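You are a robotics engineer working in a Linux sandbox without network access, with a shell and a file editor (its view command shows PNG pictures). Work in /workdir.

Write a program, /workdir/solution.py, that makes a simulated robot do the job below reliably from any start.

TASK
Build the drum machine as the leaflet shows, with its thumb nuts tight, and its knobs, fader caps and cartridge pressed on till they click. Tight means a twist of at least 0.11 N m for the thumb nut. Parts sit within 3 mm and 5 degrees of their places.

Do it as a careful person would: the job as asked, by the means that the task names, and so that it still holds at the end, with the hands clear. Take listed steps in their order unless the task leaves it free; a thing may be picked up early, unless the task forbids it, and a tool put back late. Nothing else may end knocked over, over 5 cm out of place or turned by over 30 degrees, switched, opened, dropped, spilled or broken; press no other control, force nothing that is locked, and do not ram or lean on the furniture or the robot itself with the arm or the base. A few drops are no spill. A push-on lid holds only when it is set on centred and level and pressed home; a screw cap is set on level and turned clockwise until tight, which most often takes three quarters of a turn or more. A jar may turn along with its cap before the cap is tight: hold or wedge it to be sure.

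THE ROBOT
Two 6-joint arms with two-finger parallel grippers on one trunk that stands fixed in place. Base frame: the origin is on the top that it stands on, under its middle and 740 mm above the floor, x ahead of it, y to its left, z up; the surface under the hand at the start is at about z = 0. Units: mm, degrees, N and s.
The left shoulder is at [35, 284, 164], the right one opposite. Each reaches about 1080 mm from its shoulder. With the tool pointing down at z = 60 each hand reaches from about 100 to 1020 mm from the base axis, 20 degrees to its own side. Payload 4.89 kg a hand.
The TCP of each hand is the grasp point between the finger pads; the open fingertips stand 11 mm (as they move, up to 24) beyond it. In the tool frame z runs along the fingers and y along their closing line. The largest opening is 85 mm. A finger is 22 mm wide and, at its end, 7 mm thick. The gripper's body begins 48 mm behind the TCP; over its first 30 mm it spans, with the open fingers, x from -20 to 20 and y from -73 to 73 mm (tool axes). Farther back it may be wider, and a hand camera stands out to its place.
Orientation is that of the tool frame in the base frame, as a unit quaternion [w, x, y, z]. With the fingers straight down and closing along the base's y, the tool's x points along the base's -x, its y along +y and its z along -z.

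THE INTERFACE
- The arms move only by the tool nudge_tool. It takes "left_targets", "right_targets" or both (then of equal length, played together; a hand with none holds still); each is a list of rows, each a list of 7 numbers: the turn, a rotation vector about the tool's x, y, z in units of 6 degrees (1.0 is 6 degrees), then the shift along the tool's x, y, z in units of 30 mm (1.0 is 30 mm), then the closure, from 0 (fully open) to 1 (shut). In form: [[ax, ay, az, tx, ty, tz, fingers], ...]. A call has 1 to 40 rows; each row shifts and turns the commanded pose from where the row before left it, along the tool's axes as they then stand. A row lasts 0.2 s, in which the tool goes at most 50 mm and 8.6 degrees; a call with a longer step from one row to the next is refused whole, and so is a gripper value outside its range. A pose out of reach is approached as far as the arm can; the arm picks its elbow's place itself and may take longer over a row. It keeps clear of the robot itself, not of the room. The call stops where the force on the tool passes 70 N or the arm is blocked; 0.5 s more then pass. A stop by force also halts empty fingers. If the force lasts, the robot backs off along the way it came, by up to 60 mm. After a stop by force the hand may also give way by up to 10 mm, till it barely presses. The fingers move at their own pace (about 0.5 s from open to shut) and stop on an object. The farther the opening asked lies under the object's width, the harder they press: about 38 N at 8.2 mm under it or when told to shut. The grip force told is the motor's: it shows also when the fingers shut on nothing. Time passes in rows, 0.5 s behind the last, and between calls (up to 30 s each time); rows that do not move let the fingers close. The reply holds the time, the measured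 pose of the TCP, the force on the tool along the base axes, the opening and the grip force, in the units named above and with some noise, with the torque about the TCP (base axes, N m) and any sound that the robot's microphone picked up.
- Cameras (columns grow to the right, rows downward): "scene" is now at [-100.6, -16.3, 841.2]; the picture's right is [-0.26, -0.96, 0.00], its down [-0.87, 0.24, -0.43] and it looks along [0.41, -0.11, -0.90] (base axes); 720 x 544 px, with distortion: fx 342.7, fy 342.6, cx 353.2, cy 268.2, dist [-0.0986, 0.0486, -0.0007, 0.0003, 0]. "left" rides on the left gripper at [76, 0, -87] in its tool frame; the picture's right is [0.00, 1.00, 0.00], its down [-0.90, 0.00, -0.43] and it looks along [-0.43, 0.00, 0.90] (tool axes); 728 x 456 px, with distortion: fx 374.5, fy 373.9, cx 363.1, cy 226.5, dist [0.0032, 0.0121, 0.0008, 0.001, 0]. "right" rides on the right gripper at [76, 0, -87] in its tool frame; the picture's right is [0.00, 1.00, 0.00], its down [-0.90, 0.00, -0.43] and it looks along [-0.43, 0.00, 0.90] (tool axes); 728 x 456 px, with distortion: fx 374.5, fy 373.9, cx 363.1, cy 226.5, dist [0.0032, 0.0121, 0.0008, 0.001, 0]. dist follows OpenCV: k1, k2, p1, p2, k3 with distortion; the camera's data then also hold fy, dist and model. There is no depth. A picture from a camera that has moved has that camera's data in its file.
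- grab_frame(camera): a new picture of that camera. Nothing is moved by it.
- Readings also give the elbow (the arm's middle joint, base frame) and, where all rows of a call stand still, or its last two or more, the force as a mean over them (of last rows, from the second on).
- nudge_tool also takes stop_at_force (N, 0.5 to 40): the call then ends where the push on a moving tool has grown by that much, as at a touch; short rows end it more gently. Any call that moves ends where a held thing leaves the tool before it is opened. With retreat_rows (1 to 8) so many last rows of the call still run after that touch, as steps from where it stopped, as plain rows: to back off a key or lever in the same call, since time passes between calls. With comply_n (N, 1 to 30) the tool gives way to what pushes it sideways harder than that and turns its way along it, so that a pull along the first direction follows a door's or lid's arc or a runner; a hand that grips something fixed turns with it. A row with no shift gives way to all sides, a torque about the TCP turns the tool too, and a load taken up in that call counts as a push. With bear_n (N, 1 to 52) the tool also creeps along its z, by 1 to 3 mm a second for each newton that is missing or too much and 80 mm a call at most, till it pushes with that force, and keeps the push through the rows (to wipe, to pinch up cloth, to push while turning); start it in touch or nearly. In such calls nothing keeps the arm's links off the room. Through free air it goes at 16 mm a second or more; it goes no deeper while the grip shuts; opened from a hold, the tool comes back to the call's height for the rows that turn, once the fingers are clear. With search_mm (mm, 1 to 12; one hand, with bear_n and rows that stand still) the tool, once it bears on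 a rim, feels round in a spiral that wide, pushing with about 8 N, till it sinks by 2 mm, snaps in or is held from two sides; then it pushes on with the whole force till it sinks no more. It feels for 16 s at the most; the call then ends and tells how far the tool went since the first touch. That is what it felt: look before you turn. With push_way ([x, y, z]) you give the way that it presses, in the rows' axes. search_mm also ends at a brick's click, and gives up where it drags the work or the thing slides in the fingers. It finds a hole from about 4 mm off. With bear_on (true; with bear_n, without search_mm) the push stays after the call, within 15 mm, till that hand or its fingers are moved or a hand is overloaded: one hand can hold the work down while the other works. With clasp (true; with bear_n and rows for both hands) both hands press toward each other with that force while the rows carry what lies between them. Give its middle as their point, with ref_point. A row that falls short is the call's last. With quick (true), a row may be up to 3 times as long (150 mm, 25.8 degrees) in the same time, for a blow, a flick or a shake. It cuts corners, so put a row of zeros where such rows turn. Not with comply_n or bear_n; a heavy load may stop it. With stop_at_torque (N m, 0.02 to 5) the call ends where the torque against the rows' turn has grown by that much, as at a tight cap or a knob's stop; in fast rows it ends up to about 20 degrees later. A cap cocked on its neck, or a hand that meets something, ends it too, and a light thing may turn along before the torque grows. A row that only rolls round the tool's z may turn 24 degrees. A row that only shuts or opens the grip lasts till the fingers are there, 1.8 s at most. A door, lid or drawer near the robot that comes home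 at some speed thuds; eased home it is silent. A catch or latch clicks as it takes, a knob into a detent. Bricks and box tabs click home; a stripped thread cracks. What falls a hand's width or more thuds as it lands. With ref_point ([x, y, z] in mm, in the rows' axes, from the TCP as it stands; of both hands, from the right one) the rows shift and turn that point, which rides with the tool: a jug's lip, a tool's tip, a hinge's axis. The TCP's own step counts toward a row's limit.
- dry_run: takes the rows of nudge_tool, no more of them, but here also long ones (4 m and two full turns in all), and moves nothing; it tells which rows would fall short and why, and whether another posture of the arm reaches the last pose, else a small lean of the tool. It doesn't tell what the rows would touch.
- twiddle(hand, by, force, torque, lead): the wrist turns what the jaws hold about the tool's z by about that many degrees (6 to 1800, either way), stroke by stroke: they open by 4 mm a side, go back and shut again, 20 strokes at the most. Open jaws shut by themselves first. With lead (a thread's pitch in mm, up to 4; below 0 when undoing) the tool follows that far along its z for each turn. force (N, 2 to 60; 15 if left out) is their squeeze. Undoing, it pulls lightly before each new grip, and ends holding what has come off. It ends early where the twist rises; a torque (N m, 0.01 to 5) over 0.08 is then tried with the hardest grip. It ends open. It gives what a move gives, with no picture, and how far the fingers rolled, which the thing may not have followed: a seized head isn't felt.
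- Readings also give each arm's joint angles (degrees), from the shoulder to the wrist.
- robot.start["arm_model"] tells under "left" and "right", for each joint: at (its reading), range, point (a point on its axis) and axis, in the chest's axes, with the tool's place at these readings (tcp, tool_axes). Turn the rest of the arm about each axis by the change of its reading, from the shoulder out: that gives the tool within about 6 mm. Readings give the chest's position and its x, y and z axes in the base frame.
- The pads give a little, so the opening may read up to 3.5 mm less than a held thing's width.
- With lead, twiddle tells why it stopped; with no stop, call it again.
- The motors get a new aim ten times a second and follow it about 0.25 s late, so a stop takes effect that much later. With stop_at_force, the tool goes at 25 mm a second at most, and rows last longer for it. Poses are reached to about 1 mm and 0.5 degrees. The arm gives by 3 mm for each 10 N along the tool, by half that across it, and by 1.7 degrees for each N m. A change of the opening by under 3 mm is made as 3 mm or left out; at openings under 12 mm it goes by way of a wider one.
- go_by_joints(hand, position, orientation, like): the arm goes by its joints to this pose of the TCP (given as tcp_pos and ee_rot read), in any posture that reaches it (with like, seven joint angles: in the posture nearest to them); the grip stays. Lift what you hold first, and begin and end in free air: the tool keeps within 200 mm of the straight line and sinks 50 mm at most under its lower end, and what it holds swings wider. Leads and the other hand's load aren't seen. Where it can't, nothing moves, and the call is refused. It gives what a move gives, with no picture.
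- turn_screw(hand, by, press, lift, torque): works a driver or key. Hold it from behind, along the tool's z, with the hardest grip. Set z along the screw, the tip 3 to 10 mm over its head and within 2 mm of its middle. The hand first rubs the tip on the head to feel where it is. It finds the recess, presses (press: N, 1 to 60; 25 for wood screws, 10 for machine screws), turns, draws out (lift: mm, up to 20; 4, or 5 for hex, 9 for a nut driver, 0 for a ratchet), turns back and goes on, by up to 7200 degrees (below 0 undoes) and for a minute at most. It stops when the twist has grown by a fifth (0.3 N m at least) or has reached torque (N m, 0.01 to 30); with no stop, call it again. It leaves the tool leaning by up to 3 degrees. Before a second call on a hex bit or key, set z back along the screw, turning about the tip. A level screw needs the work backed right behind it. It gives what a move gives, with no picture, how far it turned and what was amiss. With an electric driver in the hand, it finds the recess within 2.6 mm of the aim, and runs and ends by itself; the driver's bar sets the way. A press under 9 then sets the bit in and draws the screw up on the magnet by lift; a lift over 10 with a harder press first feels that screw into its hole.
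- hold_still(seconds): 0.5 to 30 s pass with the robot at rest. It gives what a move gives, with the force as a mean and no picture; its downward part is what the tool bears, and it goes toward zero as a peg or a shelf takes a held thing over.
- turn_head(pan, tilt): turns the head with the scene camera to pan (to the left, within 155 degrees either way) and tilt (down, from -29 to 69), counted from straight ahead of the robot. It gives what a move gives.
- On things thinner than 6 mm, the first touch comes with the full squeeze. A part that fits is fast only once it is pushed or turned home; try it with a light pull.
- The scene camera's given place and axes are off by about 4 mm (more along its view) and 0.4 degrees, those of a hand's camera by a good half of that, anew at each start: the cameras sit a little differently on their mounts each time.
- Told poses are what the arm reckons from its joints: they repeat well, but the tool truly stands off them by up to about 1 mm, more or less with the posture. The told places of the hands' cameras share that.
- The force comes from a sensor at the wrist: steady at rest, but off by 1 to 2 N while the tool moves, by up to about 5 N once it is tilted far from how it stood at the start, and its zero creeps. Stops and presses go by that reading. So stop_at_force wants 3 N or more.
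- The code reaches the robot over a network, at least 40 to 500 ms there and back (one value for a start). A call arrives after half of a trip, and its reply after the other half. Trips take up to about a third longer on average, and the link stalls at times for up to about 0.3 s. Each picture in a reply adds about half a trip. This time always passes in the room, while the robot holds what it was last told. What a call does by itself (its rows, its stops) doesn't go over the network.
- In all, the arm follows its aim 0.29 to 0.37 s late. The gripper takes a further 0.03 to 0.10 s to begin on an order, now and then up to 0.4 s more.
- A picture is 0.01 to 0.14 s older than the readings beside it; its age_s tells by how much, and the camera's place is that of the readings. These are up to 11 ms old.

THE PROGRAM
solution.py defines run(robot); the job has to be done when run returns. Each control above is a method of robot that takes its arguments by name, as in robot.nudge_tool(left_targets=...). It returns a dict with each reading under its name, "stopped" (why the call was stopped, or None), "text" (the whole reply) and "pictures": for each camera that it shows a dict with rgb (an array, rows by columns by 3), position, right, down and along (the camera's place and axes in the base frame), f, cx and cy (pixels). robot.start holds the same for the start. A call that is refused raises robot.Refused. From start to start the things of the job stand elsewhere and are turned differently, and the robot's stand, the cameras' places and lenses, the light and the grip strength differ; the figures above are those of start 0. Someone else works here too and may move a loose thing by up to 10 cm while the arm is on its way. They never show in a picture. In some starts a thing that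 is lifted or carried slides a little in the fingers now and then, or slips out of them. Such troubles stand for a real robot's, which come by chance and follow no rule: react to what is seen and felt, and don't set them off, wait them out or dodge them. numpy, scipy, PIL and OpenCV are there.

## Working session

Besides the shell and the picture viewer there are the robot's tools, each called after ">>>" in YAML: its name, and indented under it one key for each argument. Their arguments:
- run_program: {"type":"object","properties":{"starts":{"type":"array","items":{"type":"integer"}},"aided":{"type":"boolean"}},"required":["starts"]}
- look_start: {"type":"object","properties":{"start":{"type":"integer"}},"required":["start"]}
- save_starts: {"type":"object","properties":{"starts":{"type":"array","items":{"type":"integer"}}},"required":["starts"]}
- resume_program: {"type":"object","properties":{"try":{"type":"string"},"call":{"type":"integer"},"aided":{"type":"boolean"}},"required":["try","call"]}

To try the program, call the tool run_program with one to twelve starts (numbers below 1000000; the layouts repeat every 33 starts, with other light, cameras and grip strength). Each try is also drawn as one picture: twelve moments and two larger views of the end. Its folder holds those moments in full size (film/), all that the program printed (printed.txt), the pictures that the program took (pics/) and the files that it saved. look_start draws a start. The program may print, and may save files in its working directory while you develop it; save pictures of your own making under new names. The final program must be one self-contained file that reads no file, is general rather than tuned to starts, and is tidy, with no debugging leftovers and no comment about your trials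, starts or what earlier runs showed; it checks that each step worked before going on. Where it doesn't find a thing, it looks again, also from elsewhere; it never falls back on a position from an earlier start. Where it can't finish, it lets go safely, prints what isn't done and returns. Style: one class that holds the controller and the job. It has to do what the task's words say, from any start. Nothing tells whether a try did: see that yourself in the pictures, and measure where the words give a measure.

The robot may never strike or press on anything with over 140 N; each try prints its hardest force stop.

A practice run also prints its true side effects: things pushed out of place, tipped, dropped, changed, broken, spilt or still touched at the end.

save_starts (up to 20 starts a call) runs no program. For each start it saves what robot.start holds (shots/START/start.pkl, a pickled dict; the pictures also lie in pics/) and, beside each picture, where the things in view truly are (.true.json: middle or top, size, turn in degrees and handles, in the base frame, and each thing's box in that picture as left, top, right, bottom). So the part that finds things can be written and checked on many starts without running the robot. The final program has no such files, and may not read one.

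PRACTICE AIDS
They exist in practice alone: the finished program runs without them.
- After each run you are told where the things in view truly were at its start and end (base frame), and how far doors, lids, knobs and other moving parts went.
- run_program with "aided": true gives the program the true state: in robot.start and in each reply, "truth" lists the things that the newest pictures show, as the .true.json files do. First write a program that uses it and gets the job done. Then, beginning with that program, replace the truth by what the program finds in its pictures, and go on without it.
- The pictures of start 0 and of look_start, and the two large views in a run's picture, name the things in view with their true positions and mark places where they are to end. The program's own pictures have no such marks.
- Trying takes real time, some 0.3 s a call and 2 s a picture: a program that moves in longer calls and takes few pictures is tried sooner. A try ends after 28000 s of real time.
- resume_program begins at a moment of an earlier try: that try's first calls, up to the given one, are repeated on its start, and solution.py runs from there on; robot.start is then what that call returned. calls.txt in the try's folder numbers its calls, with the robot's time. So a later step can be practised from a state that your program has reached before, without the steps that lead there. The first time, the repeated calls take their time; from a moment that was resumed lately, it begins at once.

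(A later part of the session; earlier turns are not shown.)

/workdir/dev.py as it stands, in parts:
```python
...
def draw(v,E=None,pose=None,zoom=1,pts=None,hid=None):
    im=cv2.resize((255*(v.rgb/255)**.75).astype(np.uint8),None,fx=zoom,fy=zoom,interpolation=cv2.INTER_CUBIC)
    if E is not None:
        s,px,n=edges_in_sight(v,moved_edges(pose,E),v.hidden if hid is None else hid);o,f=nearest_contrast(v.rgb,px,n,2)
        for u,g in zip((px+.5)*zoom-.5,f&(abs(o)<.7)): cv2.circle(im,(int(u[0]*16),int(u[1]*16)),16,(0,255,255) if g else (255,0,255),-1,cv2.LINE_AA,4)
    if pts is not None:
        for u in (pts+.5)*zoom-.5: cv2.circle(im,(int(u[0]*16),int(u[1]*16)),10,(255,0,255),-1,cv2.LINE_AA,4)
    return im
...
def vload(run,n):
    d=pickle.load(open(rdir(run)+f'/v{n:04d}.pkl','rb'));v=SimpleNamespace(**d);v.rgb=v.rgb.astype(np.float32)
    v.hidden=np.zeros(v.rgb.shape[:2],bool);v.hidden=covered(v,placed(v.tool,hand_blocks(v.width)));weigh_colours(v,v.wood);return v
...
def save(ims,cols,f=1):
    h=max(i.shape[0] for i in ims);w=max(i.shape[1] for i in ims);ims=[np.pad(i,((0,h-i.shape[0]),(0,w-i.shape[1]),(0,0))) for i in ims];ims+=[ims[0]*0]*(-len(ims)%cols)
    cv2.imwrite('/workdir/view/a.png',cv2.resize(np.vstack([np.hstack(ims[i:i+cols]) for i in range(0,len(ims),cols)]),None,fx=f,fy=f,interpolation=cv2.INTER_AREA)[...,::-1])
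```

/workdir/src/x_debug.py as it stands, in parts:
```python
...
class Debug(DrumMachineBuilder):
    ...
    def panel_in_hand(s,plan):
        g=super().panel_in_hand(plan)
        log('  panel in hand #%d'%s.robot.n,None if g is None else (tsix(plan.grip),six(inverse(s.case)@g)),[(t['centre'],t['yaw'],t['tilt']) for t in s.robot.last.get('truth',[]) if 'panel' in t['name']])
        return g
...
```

>>> run_program:
  starts: [4,6,10,11,0,1,12,17]
  aided: true

```text
start 4: the program ran to its end; ended at 1572 s after 485 calls; force stops 0; side effects: none; picture: runs/028_start4/film.png
truly, at the start (base frame, mm): drum machine case middle [313.0, -250.0, 25.0], turned -90.0 degrees; red pad middle [76.0, -67.0, 15.0], turned 139.0 degrees; red pad middle [336.0, 154.0, 15.0], turned 153.0 degrees; yellow pad middle [355.0, 72.0, 15.0], turned -19.0 degrees; yellow pad middle [560.0, 82.0, 15.0], turned 27.0 degrees; green pad middle [135.0, 53.0, 15.0], turned 156.0 degrees; green pad middle [61.0, -178.0, 15.0], turned 78.0 degrees; blue pad middle [231.0, 27.0, 15.0], turned -128.0 degrees; blue pad middle [346.0, -30.0, 15.0], turned 75.0 degrees; top panel middle [297.0, -555.0, 18.0], turned 164.0 degrees; thumb nut middle [169.0, -237.0, 8.0], turned -98.0 degrees; thumb nut middle [105.0, 110.0, 8.0], turned -110.0 degrees; thumb nut middle [194.0, -184.0, 8.0], turned 123.0 degrees; thumb nut middle [492.0, -262.0, 8.0], turned 40.0 degrees; red knob middle [458.0, -43.0, 9.0], turned -9.0 degrees; yellow knob middle [505.0, 16.0, 9.0], turned 13.0 degrees
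truly, at the end (base frame, mm): drum machine case middle [311.0, -249.0, 25.0], turned -89.0 degrees; red pad middle [255.0, -157.0, 29.0], turned -179.0 degrees; red pad middle [299.0, -157.0, 29.0], turned 91.0 degrees; yellow pad middle [256.0, -202.0, 29.0], turned -89.0 degrees; yellow pad middle [300.0, -202.0, 29.0], turned 1.0 degrees; green pad middle [256.0, -245.0, 29.0], turned -179.0 degrees; green pad middle [300.0, -245.0, 29.0], turned 91.0 degrees; blue pad middle [257.0, -289.0, 29.0], turned -179.0 degrees; blue pad middle [301.0, -289.0, 29.0], turned 91.0 degrees; top panel middle [312.0, -248.0, 52.0], turned -89.0 degrees; thumb nut middle [243.0, -380.0, 44.0], turned -110.0 degrees; thumb nut middle [379.0, -118.0, 44.0], turned 164.0 degrees; thumb nut middle [240.0, -120.0, 44.0], turned 100.0 degrees; thumb nut middle [383.0, -378.0, 44.0], turned -2.0 degrees; red knob middle [360.0, -156.0, 47.0], turned -19.0 degrees; yellow knob middle [361.0, -200.0, 47.0], turned -21.0 degrees
The drum machine is built.

start 6: the program ran to its end; ended at 1509 s after 496 calls; force stops 0; side effects: none; picture: runs/028_start6/film.png
truly, at the start (base frame, mm): drum machine case middle [315.0, -116.0, 25.0], turned -88.0 degrees; red pad middle [215.0, 255.0, 15.0], turned -74.0 degrees; red pad middle [111.0, 108.0, 15.0], turned -71.0 degrees; yellow pad middle [424.0, 80.0, 15.0], turned -134.0 degrees; yellow pad middle [336.0, 235.0, 15.0], turned 67.0 degrees; green pad middle [171.0, -106.0, 15.0], turned 132.0 degrees; green pad middle [458.0, 153.0, 15.0], turned -40.0 degrees; blue pad middle [111.0, -9.0, 15.0], turned -96.0 degrees; blue pad middle [290.0, 316.0, 15.0], turned 17.0 degrees; top panel middle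 [270.0, -494.0, 18.0], turned -117.0 degrees; thumb nut middle [49.0, 103.0, 8.0], turned -99.0 degrees; thumb nut middle [313.0, 118.0, 8.0], turned 36.0 degrees; thumb nut middle [189.0, 154.0, 8.0], turned 97.0 degrees; thumb nut middle [32.0, 306.0, 8.0], turned -143.0 degrees; red knob middle [501.0, 336.0, 9.0], turned 124.0 degrees; yellow knob middle [525.0, 143.0, 9.0], turned -177.0 degrees
truly, at the end (base frame, mm): drum machine case middle [314.0, -116.0, 25.0], turned -88.0 degrees; red pad middle [256.0, -26.0, 29.0], turned -88.0 degrees; red pad middle [299.0, -25.0, 29.0], turned -88.0 degrees; yellow pad middle [301.0, -69.0, 29.0], turned -178.0 degrees; yellow pad middle [257.0, -70.0, 29.0], turned 93.0 degrees; green pad middle [303.0, -112.0, 29.0], turned 92.0 degrees; green pad middle [259.0, -114.0, 29.0], turned -88.0 degrees; blue pad middle [304.0, -157.0, 29.0], turned -178.0 degrees; blue pad middle [260.0, -158.0, 29.0], turned 2.0 degrees; top panel middle [313.0, -116.0, 52.0], turned -88.0 degrees; thumb nut middle [388.0, -244.0, 44.0], turned -122.0 degrees; thumb nut middle [379.0, 16.0, 44.0], turned 1.0 degrees; thumb nut middle [248.0, -249.0, 44.0], turned 18.0 degrees; thumb nut middle [239.0, 11.0, 44.0], turned 155.0 degrees; red knob middle [360.0, -23.0, 47.0], turned 116.0 degrees; yellow knob middle [362.0, -66.0, 47.0], turned 169.0 degrees
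The drum machine is built.

start 10: the program ran to its end; ended at 1600 s after 498 calls; force stops 0; side effects: none; picture: runs/028_start10/film.png
truly, at the start (base frame, mm): drum machine case middle [263.0, -150.0, 25.0], turned -90.0 degrees; red pad middle [457.0, 193.0, 15.0], turned 42.0 degrees; red pad middle [101.0, 161.0, 15.0], turned -55.0 degrees; yellow pad middle [70.0, -203.0, 15.0], turned 117.0 degrees; yellow pad middle [144.0, 65.0, 15.0], turned -84.0 degrees; green pad middle [281.0, 96.0, 15.0], turned -103.0 degrees; green pad middle [136.0, 301.0, 15.0], turned 136.0 degrees; blue pad middle [537.0, 146.0, 15.0], turned 1.0 degrees; blue pad middle [441.0, -29.0, 15.0], turned 178.0 degrees; top panel middle [277.0, -515.0, 18.0], turned 77.0 degrees; thumb nut middle [216.0, 112.0, 8.0], turned -9.0 degrees; thumb nut middle [381.0, -23.0, 8.0], turned -48.0 degrees; thumb nut middle [346.0, 96.0, 8.0], turned -75.0 degrees; thumb nut middle [100.0, -24.0, 8.0], turned -43.0 degrees; red knob middle [385.0, -76.0, 9.0], turned -74.0 degrees; yellow knob middle [424.0, -115.0, 9.0], turned -15.0 degrees
truly, at the end (base frame, mm): drum machine case middle [262.0, -149.0, 25.0], turned -90.0 degrees; red pad middle [251.0, -57.0, 29.0], turned -1.0 degrees; red pad middle [208.0, -57.0, 29.0], turned -90.0 degrees; yellow pad middle [207.0, -101.0, 29.0], turned 90.0 degrees; yellow pad middle [252.0, -101.0, 29.0], turned -90.0 degrees; green pad middle [251.0, -146.0, 29.0], turned -90.0 degrees; green pad middle [208.0, -145.0, 29.0], turned -180.0 degrees; blue pad middle [208.0, -189.0, 29.0], turned 0.0 degrees; blue pad middle [252.0, -190.0, 29.0], turned 180.0 degrees; top panel middle [263.0, -150.0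, 52.0], turned -90.0 degrees; thumb nut middle [332.0, -279.0, 44.0], turned -68.0 degrees; thumb nut middle [192.0, -280.0, 44.0], turned -107.0 degrees; thumb nut middle [332.0, -19.0, 44.0], turned -120.0 degrees; thumb nut middle [192.0, -20.0, 44.0], turned -63.0 degrees; red knob middle [312.0, -57.0, 47.0], turned -88.0 degrees; yellow knob middle [312.0, -101.0, 47.0], turned -33.0 degrees
The drum machine is built.

start 11: the program ran to its end; ended at 1990 s after 588 calls; force stops 0; side effects: none; picture: runs/028_start11/film.png
truly, at the start (base frame, mm): drum machine case middle [313.0, -300.0, 25.0], turned -90.0 degrees; red pad middle [475.0, -11.0, 15.0], turned -153.0 degrees; red pad middle [292.0, 18.0, 15.0], turned -97.0 degrees; yellow pad middle [411.0, -46.0, 15.0], turned -2.0 degrees; yellow pad middle [137.0, 133.0, 15.0], turned -5.0 degrees; green pad middle [82.0, -209.0, 15.0], turned 44.0 degrees; green pad middle [141.0, -255.0, 15.0], turned -22.0 degrees; blue pad middle [103.0, 35.0, 15.0], turned 51.0 degrees; blue pad middle [397.0, 119.0, 15.0], turned 156.0 degrees; thumb nut middle [447.0, -297.0, 8.0], turned 68.0 degrees; thumb nut middle [348.0, -32.0, 8.0], turned 111.0 degrees; thumb nut middle [568.0, 32.0, 8.0], turned -62.0 degrees; red knob middle [270.0, -72.0, 9.0], turned 69.0 degrees; yellow knob middle [444.0, -240.0, 9.0], turned 37.0 degrees; green knob middle [326.0, -90.0, 9.0], turned 22.0 degrees; blue knob middle [262.0, 114.0, 9.0], turned 23.0 degrees
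truly, at the end (base frame, mm): drum machine case middle [311.0, -299.0, 25.0], turned -90.0 degrees; red pad middle [301.0, -206.0, 29.0], turned 180.0 degrees; red pad middle [257.0, -206.0, 29.0], turned -91.0 degrees; yellow pad middle [257.0, -250.0, 29.0], turned 0.0 degrees; yellow pad middle [301.0, -251.0, 29.0], turned 0.0 degrees; green pad middle [256.0, -294.0, 29.0], turned 90.0 degrees; green pad middle [300.0, -294.0, 29.0], turned 0.0 degrees; blue pad middle [256.0, -338.0, 29.0], turned 90.0 degrees; blue pad middle [300.0, -338.0, 29.0], turned 90.0 degrees; top panel middle [312.0, -298.0, 52.0], turned -90.0 degrees; thumb nut middle [242.0, -168.0, 44.0], turned -91.0 degrees; thumb nut middle [380.0, -429.0, 44.0], turned 2.0 degrees; thumb nut middle [240.0, -428.0, 44.0], turned 49.0 degrees; thumb nut middle [382.0, -169.0, 44.0], turned -100.0 degrees; red knob middle [362.0, -207.0, 47.0], turned 59.0 degrees; yellow knob middle [362.0, -251.0, 47.0], turned 29.0 degrees
The drum machine is built.

start 0: the program ran to its end; ended at 1802 s after 512 calls; force stops 0; side effects: none; picture: runs/028_start0/film.png
truly, at the start (base frame, mm): drum machine case middle [235.0, -182.0, 25.0], turned -23.0 degrees; red pad middle [448.0, 249.0, 15.0], turned -50.0 degrees; red pad middle [257.0, 112.0, 15.0], turned 143.0 degrees; yellow pad middle [603.0, 112.0, 15.0], turned 78.0 degrees; yellow pad middle [332.0, 220.0, 15.0], turned -60.0 degrees; green pad middle [384.0, 316.0, 15.0], turned -118.0 degrees; green pad middle [266.0, 12.0, 15.0], turned -131.0 degrees; blue pad middle [120.0, 205.0, 15.0], turned -60.0 degrees; blue pad middle [516.0, 112.0, 15.0], turned -138.0 degrees; top panel middle [350.0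, -507.0, 18.0], turned 125.0 degrees; thumb nut middle [450.0, -76.0, 8.0], turned 92.0 degrees; thumb nut middle [419.0, 88.0, 8.0], turned -136.0 degrees; thumb nut middle [336.0, 38.0, 8.0], turned 161.0 degrees; thumb nut middle [234.0, 252.0, 8.0], turned -85.0 degrees; red knob middle [265.0, 342.0, 9.0], turned -50.0 degrees; yellow knob middle [186.0, 33.0, 9.0], turned -9.0 degrees
truly, at the end (base frame, mm): drum machine case middle [234.0, -184.0, 25.0], turned -22.0 degrees; red pad middle [145.0, -159.0, 29.0], turned -112.0 degrees; red pad middle [128.0, -200.0, 29.0], turned 68.0 degrees; yellow pad middle [168.0, -217.0, 29.0], turned 67.0 degrees; yellow pad middle [185.0, -176.0, 29.0], turned -113.0 degrees; green pad middle [209.0, -234.0, 29.0], turned 157.0 degrees; green pad middle [226.0, -193.0, 29.0], turned -113.0 degrees; blue pad middle [250.0, -250.0, 29.0], turned -112.0 degrees; blue pad middle [267.0, -210.0, 29.0], turned 158.0 degrees; top panel middle [234.0, -185.0, 52.0], turned -22.0 degrees; thumb nut middle [141.0, -70.0, 44.0], turned 41.0 degrees; thumb nut middle [381.0, -169.0, 44.0], turned 168.0 degrees; thumb nut middle [328.0, -299.0, 44.0], turned 109.0 degrees; thumb nut middle [87.0, -199.0, 44.0], turned -149.0 degrees; red knob middle [168.0, -103.0, 47.0], turned -76.0 degrees; yellow knob middle [209.0, -120.0, 47.0], turned -31.0 degrees
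The drum machine is built.

start 1: the program ran to its end; ended at 1663 s after 538 calls; force stops 0; side effects: none; picture: runs/028_start1/film.png
truly, at the start (base frame, mm): drum machine case middle [299.0, -229.0, 25.0], turned -91.0 degrees; red pad middle [268.0, 73.0, 15.0], turned 44.0 degrees; red pad middle [613.0, 90.0, 15.0], turned 93.0 degrees; yellow pad middle [172.0, -189.0, 15.0], turned 67.0 degrees; yellow pad middle [347.0, 129.0, 15.0], turned 62.0 degrees; green pad middle [408.0, 37.0, 15.0], turned 64.0 degrees; green pad middle [111.0, -160.0, 15.0], turned 173.0 degrees; blue pad middle [128.0, -72.0, 15.0], turned -74.0 degrees; blue pad middle [446.0, 154.0, 15.0], turned -75.0 degrees; top panel middle [301.0, -537.0, 18.0], turned 24.0 degrees; thumb nut middle [248.0, 207.0, 8.0], turned 102.0 degrees; thumb nut middle [537.0, 81.0, 8.0], turned 166.0 degrees; thumb nut middle [395.0, -37.0, 8.0], turned -42.0 degrees; thumb nut middle [327.0, 21.0, 8.0], turned -2.0 degrees; red knob middle [486.0, -20.0, 9.0], turned 43.0 degrees; yellow knob middle [215.0, -5.0, 9.0], turned 158.0 degrees
truly, at the end (base frame, mm): drum machine case middle [298.0, -229.0, 25.0], turned -91.0 degrees; red pad middle [288.0, -136.0, 29.0], turned -1.0 degrees; red pad middle [244.0, -136.0, 29.0], turned 89.0 degrees; yellow pad middle [287.0, -181.0, 29.0], turned 89.0 degrees; yellow pad middle [244.0, -180.0, 29.0], turned -1.0 degrees; green pad middle [243.0, -224.0, 29.0], turned -1.0 degrees; green pad middle [287.0, -224.0, 29.0], turned 179.0 degrees; blue pad middle [287.0, -268.0, 29.0], turned -91.0 degrees; blue pad middle [243.0, -268.0, 29.0], turned -91.0 degrees; top panel middle [298.0, -229.0, 52.0],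 turned -90.0 degrees; thumb nut middle [370.0, -99.0, 44.0], turned 44.0 degrees; thumb nut middle [367.0, -359.0, 44.0], turned 105.0 degrees; thumb nut middle [230.0, -98.0, 44.0], turned -79.0 degrees; thumb nut middle [227.0, -358.0, 44.0], turned -54.0 degrees; red knob middle [349.0, -137.0, 47.0], turned 33.0 degrees; yellow knob middle [349.0, -181.0, 47.0], turned 167.0 degrees
The drum machine is built.

start 12: the program ran to its end; ended at 1865 s after 528 calls; force stops 0; side effects: none; picture: runs/028_start12/film.png
truly, at the start (base frame, mm): drum machine case middle [313.0, -421.0, 25.0], turned -93.0 degrees; red pad middle [447.0, -193.0, 15.0], turned 129.0 degrees; red pad middle [320.0, -162.0, 15.0], turned 69.0 degrees; yellow pad middle [182.0, -244.0, 15.0], turned 114.0 degrees; yellow pad middle [84.0, -57.0, 15.0], turned -170.0 degrees; green pad middle [383.0, -107.0, 15.0], turned 15.0 degrees; green pad middle [470.0, -64.0, 15.0], turned -50.0 degrees; blue pad middle [313.0, 6.0, 15.0], turned -148.0 degrees; blue pad middle [117.0, -121.0, 15.0], turned -165.0 degrees; top panel middle [189.0, -784.0, 18.0], turned -155.0 degrees; thumb nut middle [406.0, 4.0, 8.0], turned -113.0 degrees; thumb nut middle [297.0, -45.0, 8.0], turned -134.0 degrees; thumb nut middle [473.0, -273.0, 8.0], turned 100.0 degrees; thumb nut middle [579.0, -111.0, 8.0], turned 126.0 degrees; red knob middle [23.0, -98.0, 9.0], turned -22.0 degrees; yellow knob middle [253.0, -82.0, 9.0], turned -36.0 degrees
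truly, at the end (base frame, mm): drum machine case middle [311.0, -420.0, 25.0], turned -93.0 degrees; yellow pad middle [302.0, -371.0, 29.0], turned 86.0 degrees; yellow pad middle [258.0, -369.0, 29.0], turned 177.0 degrees; green pad middle [300.0, -415.0, 29.0], turned -3.0 degrees; green pad middle [256.0, -413.0, 29.0], turned -92.0 degrees; blue pad middle [254.0, -456.0, 29.0], turned 87.0 degrees; blue pad middle [298.0, -459.0, 29.0], turned 177.0 degrees; top panel middle [312.0, -419.0, 52.0], turned -93.0 degrees; thumb nut middle [388.0, -294.0, 44.0], turned 122.0 degrees; thumb nut middle [234.0, -546.0, 44.0], turned 87.0 degrees; thumb nut middle [374.0, -553.0, 44.0], turned 23.0 degrees; red knob middle [366.0, -331.0, 47.0], turned -90.0 degrees; green knob middle [361.0, -418.0, 47.0], turned 172.0 degrees; blue knob middle [359.0, -462.0, 47.0], turned -62.0 degrees; fader cap middle [286.0, -522.0, 47.0], turned -93.0 degrees; fader cap middle [262.0, -492.0, 47.0], turned -93.0 degrees
The drum machine is built.

start 17: the program ran to its end; ended at 1109 s after 349 calls; force stops 0; side effects: none; picture: runs/028_start17/film.png
truly, at the start (base frame, mm): drum machine case middle [313.0, -100.0, 25.0], turned -90.0 degrees; red pad middle [133.0, -32.0, 15.0], turned -35.0 degrees; red pad middle [336.0, 334.0, 15.0], turned -131.0 degrees; yellow pad middle [364.0, 122.0, 15.0], turned -148.0 degrees; yellow pad middle [193.0, 310.0, 15.0], turned 132.0 degrees; green pad middle [129.0, 129.0, 15.0], turned 61.0 degrees; green pad middle [367.0, 198.0, 15.0], turned 64.0 degrees; blue pad middle [163.0, 49.0, 15.0], turned -85.0 degrees; blue pad middle [473.0, 144.0, 15.0], turned -140.0 degrees; top panel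 middle [352.0, -436.0, 18.0], turned -15.0 degrees; thumb nut middle [277.0, 254.0, 8.0], turned 3.0 degrees; thumb nut middle [80.0, 35.0, 8.0], turned 129.0 degrees; thumb nut middle [295.0, 95.0, 8.0], turned 22.0 degrees; red knob middle [501.0, 63.0, 9.0], turned -63.0 degrees; yellow knob middle [422.0, 189.0, 9.0], turned 0.0 degrees; green knob middle [451.0, 271.0, 9.0], turned -117.0 degrees
truly, at the end (base frame, mm): drum machine case middle [313.0, -100.0, 25.0], turned -90.0 degrees; red pad middle [302.0, -8.0, 29.0], turned 0.0 degrees; red pad middle [258.0, -8.0, 29.0], turned -90.0 degrees; yellow pad middle [302.0, -52.0, 29.0], turned 180.0 degrees; yellow pad middle [258.0, -52.0, 29.0], turned 90.0 degrees; green pad middle [258.0, -96.0, 29.0], turned 0.0 degrees; green pad middle [302.0, -96.0, 29.0], turned 90.0 degrees; blue pad middle [258.0, -140.0, 29.0], turned -90.0 degrees; blue pad middle [302.0, -140.0, 29.0], turned 180.0 degrees; top panel middle [314.0, -100.0, 52.0], turned -90.0 degrees; thumb nut middle [243.0, -230.0, 44.0], turned -90.0 degrees; thumb nut middle [383.0, -230.0, 44.0], turned 105.0 degrees; thumb nut middle [383.0, 30.0, 44.0], turned -23.0 degrees; thumb nut middle [155.0, 379.0, 8.0], turned 153.0 degrees; red knob middle [501.0, 63.0, 9.0], turned -63.0 degrees; yellow knob middle [422.0, 189.0, 9.0], turned 0.0 degrees
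Stopped: a yellow nut that a hand can carry was not found. Not done: thumb nut, red knob, yellow knob, green knob, blue knob, fader cap, fader cap, cartridge.
```

```bash
cd /workdir; for k in 4 6 10 11 0 1 12 17; do echo "== $k"; grep -E '^ *!|END|survey \[' runs/028_start$k/log.txt | grep -v '!case #[0-9]* True' | cut -c1-200 | awk '/!scout/{n++; if(n>3) next} {print}'; done; grep -h 'panel in hand' runs/028_*/log.txt | sed 's/array//g' | cut -c1-75 | awk '{printf "%s |", $0; if (NR%2==0) print ""}' | sed 's/panel in hand//g; s/  */ /g'
```

```text
== 4
 survey [ 308.9 -251.1    1.    -0.    -0.   -90.3] [ 295.2 -550.1    0.8   -0.1   -0.1  164.1] {'pad': 8, 'nut': 4, 'knob': 4, 'cap': 2, 'cartridge': 1}
END #485 t=1572
== 6
 survey [ 315.  -118.1    0.4    0.     0.   -88.4] [ 269.5 -491.5    0.3    0.     0.1 -117.8] {'pad': 8, 'nut': 4, 'knob': 4, 'cap': 2, 'cartridge': 1}
END #496 t=1509
== 10
 survey [ 261.8 -147.9   -4.8    0.    -0.1  -90.3] [ 274.3 -512.1   -3.4   -0.    -0.1   76.5] {'pad': 7, 'nut': 4, 'knob': 4, 'cap': 2, 'cartridge': 1}
  !scout #178 right [440 -40   0]
END #498 t=1600
== 11
 survey [ 309.1 -301.8    0.9   -0.    -0.   -89.9] [ 193.1 -635.6    1.1    0.1   -0.1   96.3] {'pad': 8, 'nut': 4, 'knob': 4, 'cap': 2, 'cartridge': 1}
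  !case #188 False [ 310.1 -296.5    0.6   -0.1    0.   -89.9] [ 310.1 -296.5    0.6   -0.1    0.   -89.9]
  !take_panel FAILED #205
  !take_panel FAILED #209
  !#223 nudge r  [186.7, -774.5, 77.1] F [0.0, 0.3, -0.6] w 0.0 stopped in row 7 (right hand): the held thing left the tool; the commanded pose is now the measured one 
  !LOST #224 0.0 [ 186.7 -774.5   77.1    1.6   -0.1   -1.3]
  !take_panel FAILED #226
  !lay_panel #255 False [ 344.6 -102.5    0.4    0.1    0.3  177.9]
  !take_panel FAILED #260
  !fly FAILED #369 left [ 162.8 -311.7  140.     0.   -12.  -150.2] [160.4 225.5 606.9   0.   -0.1  -0.1]
  !take FAILED #369 32.0 seen False [ 158.9 -313.9    0.     0.     0.    -0.2]
END #588 t=1990
== 0
 survey [ 236.7 -181.8    2.    -0.     0.   -23.3] [ 349.8 -507.1   -0.7   -0.    -0.1  124.3] {'pad': 7, 'nut': 4, 'knob': 4, 'cap': 2, 'cartridge': 1}
  !scout #92 right [440 -40   0]
  !fly FAILED #219 left [ 347.8 -253.9  140.    -4.2    0.1 -111.8] [-226.   290.6  663.2   -0.2   -0.    -0.2]
  !take_panel FAILED #219
END #512 t=1802
== 1
 survey [ 297.6 -230.1   -0.5    0.     0.   -90.5] [ 303.3 -535.8   -0.4    0.     0.    24. ] {'pad': 8, 'nut': 4, 'knob': 4, 'cap': 2, 'cartridge': 1}
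  !lay_panel #211 False [307.3   5.6   0.2   0.1   0.1 114.4]
  !take_panel FAILED #215
  !LOST #224 0.0 [ 413.1 -462.6   23.9    0.    -0.3  118.3]
  !take_panel FAILED #226
  !take_panel FAILED #230
  !take FAILED #472 35.9 seen True [ 450.9 -370.6    7.    90.    -0.   125.7]
END #538 t=1663
== 12
 survey [ 311.  -418.7    1.    -0.     0.1  -92.9] [ 190.5 -781.6   -0.9   -0.1    0.1 -155. ] {'pad': 8, 'nut': 4, 'knob': 4, 'cap': 2, 'cartridge': 1}
  !take FAILED #391 32.0 seen True [ 148.  -353.8    0.     0.     0.     0.1]
  !take FAILED #397 32.0 seen True [ 148.  -353.7    0.     0.     0.     0.1]
  !take FAILED #403 32.0 seen True [ 147.9 -353.6    0.     0.     0.     0.1]
  !take FAILED #439 26.1 seen False [330. -70.   0.   0.   0. -60.]
END #528 t=1864
== 17
 survey [315.4 -99.5  -1.6  -0.   -0.1 -90. ] [ 349.2 -435.1   -2.8    0.1    0.   -14.8] {'pad': 8, 'nut': 4, 'knob': 4, 'cap': 2, 'cartridge': 1}
  !LOST #117 0.0 [128.5 129.4  41.5   0.   -0.1 150.9]
  !take FAILED #119 40.0 seen True [128.8 129.3   0.    0.    0.   61.1]
  !take FAILED #121 40.0 seen False [128.8 129.3   0.    0.    0.   61.1]
  !scout #308 left [250.  379.2   0. ]
  !scout #311 right [440 -40   0]
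  !scout #314 left [440 120  40]
END #349 t=1108
 #233 (([132.2, -21.5, 27.7, -3.9, 0.3, -88.7]), ([ 233. | #235 (([132.2, -21.5, 27.7, -4.3, 0.6, -87.3]), ([ 222. |
 #237 (([132.2, -21.5, 27.7, -4.4, 0.8, -87. ]), ([150.7 | #239 (([132.2, -21.5, 27.8, -4.3, 1. , -86.9]), ([ 0.2, |
 #244 (([132.2, -21.5, 27.8, -4.2, 1. , -86.8]), ([-0.1, | #201 (([132.3, 21.5, 27.6, 3.9, 0.1, 88.7]), ([305.2 |
 #203 (([132.3, 21.5, 27.6, 4. , 0.1, 88.2]), ([219.1 | #205 None [([373.0, -347.0, 101.0], -19.0, 1)] |
 #241 (([132.3, 22. , 27.5, 3.6, 0.4, 89.4]), ([347.2 | #243 (([132.3, 22. , 27.4, 3.7, 0.4, 89.2]), ([248.6 |
 #245 (([132.2, 22.1, 27.5, 4.2, 0.3, 86.4]), ([130.7 | #248 (([132.1, 22.1, 27.5, 4.6, 0.8, 84. ]), ([ 0.7, |
 #253 (([132.1, 22. , 27.6, 4.6, 0.9, 83.8]), ([ 0.2, | #211 (([132.1, -22.2, 28.3, -4.1, 0.1, -88.1]), ([361.5 |
 #213 (([132.1, -22.1, 28.3, -4.2, 0.1, -87.9]), ([257.3 | #215 (([132.1, -22.1, 28.4, -4.5, 0.4, -86.7]), ([126.4 |
 #218 (([132.1, -22.1, 28.4, -4.5, 0.6, -86.4]), ([ 0.3, | #222 (([132. , -22. , 28.4, -4.4, 0.5, -86.2]), ([ 0.4, |
 #202 None [([214.0, -640.0, 92.0], 87.0, 6)] | #224 None [([213.0, -645.0, 18.0], 88.0, 0)] |
 #240 (([-133.2, 22. , 27.5, 4.2, 0. , -89.2]), ( | #242 (([-133.2, 21.9, 27.3, 4.4, 0.1, -88.7]), ( |
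 #244 (([-133.2, 21.8, 27.1, 4.6, 0.1, -87.7]), ( | #247 None [([304.0, -297.0, 98.0], -95.0, 4)] |
 #274 (([-133.3, 22.4, 27.6, 4.2, -0. , -89.2]), ( | #276 (([-133.2, 22.1, 27.3, 4.4, 0.1, -88.8]), ( |
 #278 (([-133.2, 22. , 27.1, 4.6, 0.2, -87.7]), ( | #280 (([-133.1, 22.3, 27.4, 5. , -0.2, -85.1]), ( |
 #285 (([-133.1, 22.1, 27.4, 5. , -0.1, -84.6]), ( | #197 (([-132.6, -22.6, 27.6, -3.9, -0.4, 88.9]), ( |
 #199 (([-132.6, -22.4, 27.4, -4. , -0.4, 88.8]), ( | #201 (([-132.6, -22.6, 27.5, -4. , -0.4, 88.7]), ( |
 #203 (([-132.5, -22.1, 27.1, -4.2, -0.3, 88.5]), ( | #207 (([-132.6, -22.4, 27.3, -4.3, -0.8, 88.3]), ( |
 #212 (([132.2, -21.5, 27.8, 3.5, 0.1, 90.6]), ([337. | #214 (([132.2, -21.5, 27.7, 3.6, 0.1, 90.7]), ([239.2 |
 #216 (([132.2, -21.3, 27.5, 3.6, 0.1, 90.9]), ([119.5 | #218 (([132.3, -21.6, 27.3, 3.8, -0. , 91. ]), ([ 0.8, |
 #224 (([132.2, -21.5, 27.3, 3.8, -0.3, 91.2]), ([ 0.3, | #208 (([-131.8, -22.3, 27.2, -4.4, -0.5, 88.1]), ( |
 #210 (([-131.7, -22.3, 27.2, -4.4, -0.6, 87.7]), ( | #212 (([-131.8, -22.3, 27. , -4.5, -0.6, 87.5]), ( |
 #214 (([-131.8, -21.8, 26.4, -4.8, -0.5, 87.3]), ( | #220 (([-131.7, -22.2, 26.8, -4.7, -0.6, 87.3]), ( |
 #206 (([-131.9, 22.3, 27.7, -3.7, 0. , 90.7]), ( | #208 (([-131.8, 22.4, 27.7, -3.7, 0. , 90.7]), ( |
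 #210 (([-131.9, 22.4, 27.6, -3.8, 0. , 90.8]), ( | #212 (([-131.9, 22.3, 27.7, -3.7, -0.1, 90.9]), ( |
 #218 (([-131.8, 22.4, 27.6, -3.8, -0.1, 91. ]), ( |
```

```bash
cd /workdir; awk '/== 9 panel/,/== 10/' runs/028_start1/log.txt | sed 's/array//g; s/  */ /g' | cut -c1-190 | sed -n '9,50p'; echo; awk '/== 9 panel/,/== 10/' runs/028_start11/log.txt | sed 's/array//g; s/  */ /g' | cut -c1-190 | sed -n '1,2p;14,60p'
```

```text
 .185 look r
 .186 nudge r [297.1, -289.7, 170.0] F [-0.1, 1.7, 0.5] w 0.0 
 .187 look r
 mount right [-0.1 1.4 0.4] [0.1 0. 0.7]
 .188 nudge r [318.8, -362.3, 140.4] F [-0.4, 1.3, 1.0] w 30.0 
 .189 look r
 .190 nudge r [413.8, -463.4, 140.2] F [-0.8, 1.8, 0.6] w 30.0 
 .191 look r
 .192 nudge r [411.5, -463.3, 125.1] F [-1.1, 0.7, 0.7] w 30.0 
 .193 nudge r {'stop_at_force': 6.0} [412.0, -463.5, 34.1] F [-1.0, 1.1, 1.2] w 30.0 
 .194 nudge r [411.9, -463.5, 34.1] F [-1.1, 1.6, 1.0] w 30.0 
 .195 nudge r [411.9, -463.5, 34.1] F [-0.6, 1.4, 1.2] w 30.0 
 .196 nudge r [411.5, -464.4, 34.0] F [-1.0, 1.5, 1.3] w 30.0 
 .197 nudge r [411.6, -464.4, 33.9] F [-1.2, 1.8, 0.9] w 14.9 
 .198 nudge r {'stop_at_force': 4.0} [412.0, -464.6, 26.9] F [-0.8, 1.0, 1.5] w 14.9 stopped in row 4 (right hand): changed 
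 .199 nudge r [412.1, -464.6, 27.1] F [-1.0, 1.2, 1.9] w 10.5 
 .200 nudge r [414.8, -461.8, 112.2] F [-0.5, 0.8, -3.4] w 10.5 
 .201 look r
 panel in hand #201 (([132.3, 21.5, 27.6, 3.9, 0.1, 88.7]), ([305.2, 6.9, 84.9, 0.1, 0. , 114.3])) [([302.0, -534.0, 103.0], 24.0, 0)]
 .202 nudge r [479.3, -374.7, 112.7] F [-0.7, 0.5, -3.0] w 10.5 
 .203 look r
 panel in hand #203 (([132.3, 21.5, 27.6, 4. , 0.1, 88.2]), ([219.1, 71.9, 84.9, 0.3, -0.1, 115.3])) [([368.0, -449.0, 103.0], 25.0, 0)]
 .204 nudge r [505.1, -369.6, 112.4] F [-0.2, 1.3, -2.6] w 10.5 
 .205 look r
 panel in hand #205 None [([373.0, -347.0, 101.0], -19.0, 1)]
 .206 nudge r [504.6, -369.9, 161.9] F [-0.5, 0.6, -3.9] w 10.5 
 .207 nudge r [419.9, -456.9, 162.0] F [-0.4, 1.8, -2.8] w 10.5 
 .208 nudge r [414.9, -462.9, 161.9] F [-0.5, 1.2, -3.0] w 10.5 
 .209 nudge r {'stop_at_force': 6.16} [414.0, -463.1, 27.7] F [-0.4, 1.5, -1.8] w 10.5 stopped in row 29 (right hand): change 
 .210 nudge r [414.0, -463.1, 27.7] F [-0.7, 0.8, 1.3] w 30.0 
 .211 nudge r [413.9, -462.7, 139.7] F [-0.7, 1.1, 0.3] w 30.0 
 !lay_panel #211 False [307.3 5.6 0.2 0.1 0.1 114.4]
 panel #211 right [ 301. -536.9 -0.2 0.1 0. 23.8] cost 3 [131.8 22. 27.8 4.3 0.1 88.5]
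 .212 nudge r [319.1, -361.5, 139.5] F [-0.2, 0.6, 1.0] w 30.0 
 .213 look r
 .214 nudge r [411.5, -464.0, 140.5] F [-0.1, 1.8, 1.0] w 30.0 
 .215 look r
 !take_panel FAILED #215
 panel #215 right [ 307.9 -544.2 -0.1 0.1 0. 28.3] cost 3 [131.8 22. 27.8 4.3 0.1 88.5]
 .216 nudge r [319.6, -361.3, 139.9] F [-0.5, 0.6, 0.6] w 30.0 
 .217 look r
 .218 nudge r [412.8, -462.6, 140.1] F [-0.8, 1.6, 0.8] w 30.0 

== 9 panel #178 t=382 cpu=9
 panel #178 right [ 193.1 -635.6 1.1 0.1 -0.1 96.3] cost 84 [-131.8 22. 27.8 -4.3 0.1 91.5]
 .188 look r
 !case #188 False [ 310.1 -296.5 0.6 -0.1 0. -89.9] [ 310.1 -296.5 0.6 -0.1 0. -89.9]
 mount right [1.3 2.7 1.9] [-0.4 0.9 0.1]
 .189 nudge r [333.6, -168.5, 140.1] F [0.2, 0.0, -0.3] w 30.0 
 .190 look r
 .191 nudge r [186.3, -767.9, 140.7] F [0.4, 0.8, -0.2] w 30.0 
 .192 look r
 .193 nudge r [188.9, -773.9, 125.6] F [0.3, 0.6, 0.3] w 30.0 
 .194 nudge r {'stop_at_force': 6.0} [189.0, -774.2, 34.1] F [0.2, 0.1, 0.3] w 30.0 
 .195 nudge r [188.1, -773.4, 33.9] F [0.1, 0.4, 0.2] w 30.0 
 .196 nudge r [188.1, -773.4, 33.9] F [0.1, 0.2, 0.2] w 30.0 
 .197 nudge r [189.5, -773.3, 33.9] F [-0.4, 0.5, 0.0] w 30.0 
 .198 nudge r [189.5, -773.3, 33.8] F [-0.2, 0.3, 0.0] w 14.8 
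 .199 nudge r {'stop_at_force': 4.0} [189.5, -773.2, 27.3] F [0.2, 0.3, 1.9] w 14.8 stopped in row 4 (right hand): changed 
 .200 nudge r [189.5, -773.0, 27.5] F [0.1, 1.9, 1.3] w 10.5 
 .201 nudge r [185.3, -769.5, 112.9] F [0.1, 0.6, -3.9] w 10.5 
 .202 look r
 panel in hand #202 None [([214.0, -640.0, 92.0], 87.0, 6)]
 .203 nudge r {'stop_at_force': 6.17} [188.2, -774.9, 29.0] F [-0.2, 0.7, 0.3] w 10.5 stopped in row 19 (right hand): change 
 .204 nudge r [188.2, -774.9, 29.0] F [-0.2, 0.2, 0.3] w 30.0 
 .205 nudge r [188.0, -774.4, 140.3] F [-0.3, 0.4, -0.8] w 30.0 
 !take_panel FAILED #205
 panel #205 right [ 195.9 -640.8 0.7 0. -0.1 96.3] cost 71 [-131.8 22. 27.8 -4.3 0.1 91.5]
 .206 nudge r [334.2, -167.3, 140.2] F [0.2, -0.1, -0.2] w 30.0 
 .207 look r
 .208 nudge r [187.9, -774.0, 140.3] F [0.4, 0.9, -0.1] w 30.0 
 .209 look r
 !take_panel FAILED #209
 panel #209 right [ 213.5 -644.7 0.3 -0. -0.1 88. ] cost 110 [-131.8 22. 27.8 4.3 -0.1 -88.5]
 .210 nudge r [306.8, -280.4, 140.6] F [0.1, -0.3, -0.5] w 30.0 
 .211 nudge r [334.0, -166.3, 140.4] F [-0.2, -0.1, -0.1] w 30.0 
 .212 look r
 .213 nudge r [187.7, -775.8, 139.9] F [0.4, 0.7, -0.4] w 30.0 
 .214 look r
 .215 nudge r [186.9, -773.7, 125.0] F [0.5, 0.4, 0.1] w 30.0 
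 .216 nudge r {'stop_at_force': 6.0} [187.0, -774.0, 33.8] F [0.3, 0.4, 0.1] w 30.0 
 .217 nudge r [186.2, -773.7, 33.8] F [0.1, 0.3, 0.2] w 30.0 
 .218 nudge r [185.6, -774.4, 33.8] F [0.3, 0.4, 0.0] w 30.0 
 .219 nudge r [187.0, -774.4, 33.5] F [0.1, 0.2, 0.2] w 30.0 
 .220 nudge r [187.0, -774.3, 33.4] F [0.1, 0.1, 0.1] w 14.8 
 .221 nudge r {'stop_at_force': 4.0} [186.9, -774.3, 27.3] F [-0.1, 0.5, 0.9] w 14.8 stopped in row 4 (right hand): changed 
 .222 nudge r [186.9, -774.1, 27.5] F [0.0, 1.5, 1.1] w 10.5 
 !#223 nudge r [186.7, -774.5, 77.1] F [0.0, 0.3, -0.6] w 0.0 stopped in row 7 (right hand): the held thing left the tool; the commanded pose is now the measured one 
 .224 look r
 !LOST #224 0.0 [ 186.7 -774.5 77.1 1.6 -0.1 -1.3]
 panel in hand #224 None [([213.0, -645.0, 18.0], 88.0, 0)]
 .225 nudge r [186.7, -774.5, 77.0] F [-0.1, 0.1, -0.6] w 30.0 
```

```bash
cd /workdir; cat > s1.py <<'E'
from dev import *
save([draw(vload(r,n)) for r,n in (('028_start1',203),('028_start1',205),('028_start11',202),('028_start11',247))],2)
E
python3 s1.py
```

```text
(no output)
```

View /workdir/view/a.png

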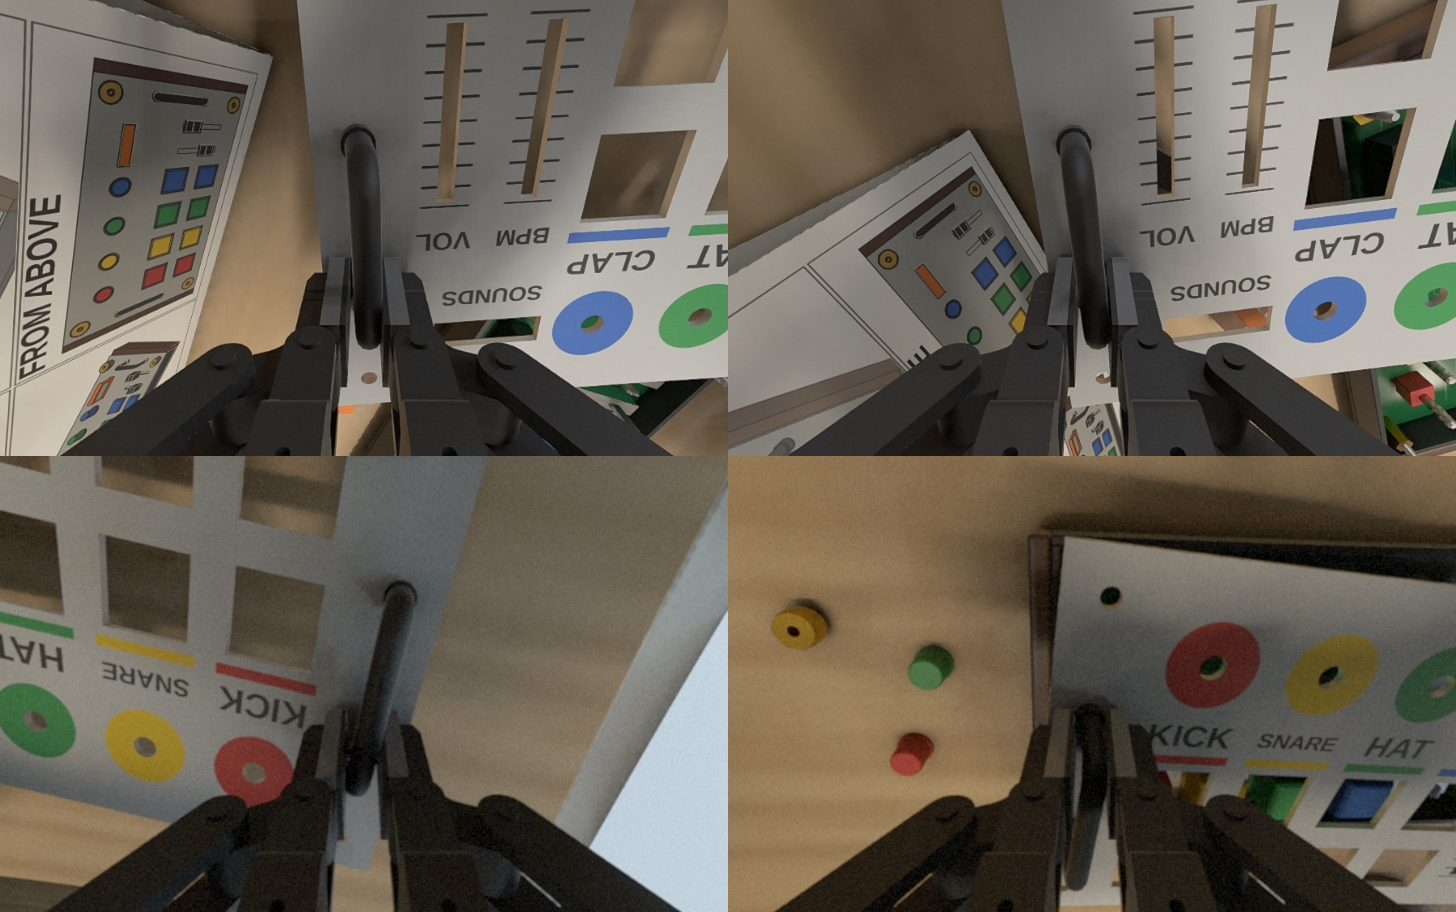

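```bash
cd /workdir; for d in runs/025_start{5,7,8,9} runs/028_*; do echo -n "$d: "; grep -h '^  held' $d/log.txt | python3 -c "
import sys,re
o=[]
for l in sys.stdin:
    m=re.findall(r'array\(\[([^\]]*)\]\), (\d+)',l)
    if m:
        z=float(m[0][0].split(',')[2])
        if z<-2.5: o.append((l.split()[2],z))
print(o)"; done; grep -h -B4 -A1 'fly FAILED' runs/028_start0/log.txt runs/028_start11/log.txt | sed 's/  */ /g' | cut -c1-330; grep -A22 'take #385' runs/028_start12/log.txt | sed 's/  */ /g'| cut -c1-250;  grep -E '^ take #(39|40|41)' runs/028_start12/log.txt
```

```text
runs/025_start5: []
runs/025_start7: []
runs/025_start8: []
runs/025_start9: []
runs/028_start0: []
runs/028_start1: []
runs/028_start10: []
runs/028_start11: []
runs/028_start12: []
runs/028_start17: []
runs/028_start4: []
runs/028_start6: []
 .216 nudge l [345.3, -256.8, 141.5] F [-0.1, 0.2, 1.2] w 30.0 
 .217 nudge l [345.4, -256.7, 141.6] F [-0.2, 0.1, 0.9] w 30.0 
 .218 nudge l [-225.8, 291.0, 663.2] F [-0.5, 0.0, 0.5] w 30.0 
 .219 nudge l [-226.0, 290.6, 663.2] F [-0.6, -0.3, 0.6] w 30.0 
 !fly FAILED #219 left [ 347.8 -253.9 140. -4.2 0.1 -111.8] [-226. 290.6 663.2 -0.2 -0. -0.2]
 !take_panel FAILED #219
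--
 .366 nudge r [48.9, -202.3, 607.1] F [0.3, 0.0, -0.5] w 0.0 
 .367 nudge l [157.5, -312.1, 140.2] F [1.5, -1.1, 0.9] w 32.0 
 .368 nudge l [157.5, -312.0, 140.3] F [1.4, -1.3, 0.8] w 32.0 
 .369 nudge l [160.4, 225.5, 606.9] F [1.3, -1.6, -0.5] w 32.0 
 !fly FAILED #369 left [ 162.8 -311.7 140. 0. -12. -150.2] [160.4 225.5 606.9 0. -0.1 -0.1]
 !take FAILED #369 32.0 seen False [ 158.9 -313.9 0. 0. 0. -0.2]
 take #41 red pad left [ 450.4 -194.1    0.     0.     0.    40.1] cost 1  tool [ 0.  -0.  40.1]
 take #391 blue knob left [ 148.  -353.8    0.     0.     0.     0.1] cost 59  tool [  -0.   -24.  -149.9]
 take #397 blue knob left [ 148.  -353.7    0.     0.     0.     0.1] cost 129  tool [   0.   -24.  -129.9]
 take #403 blue knob left [ 147.9 -353.6    0.     0.     0.     0.1] cost 134  tool [  -0.   -36.  -169.9]
```

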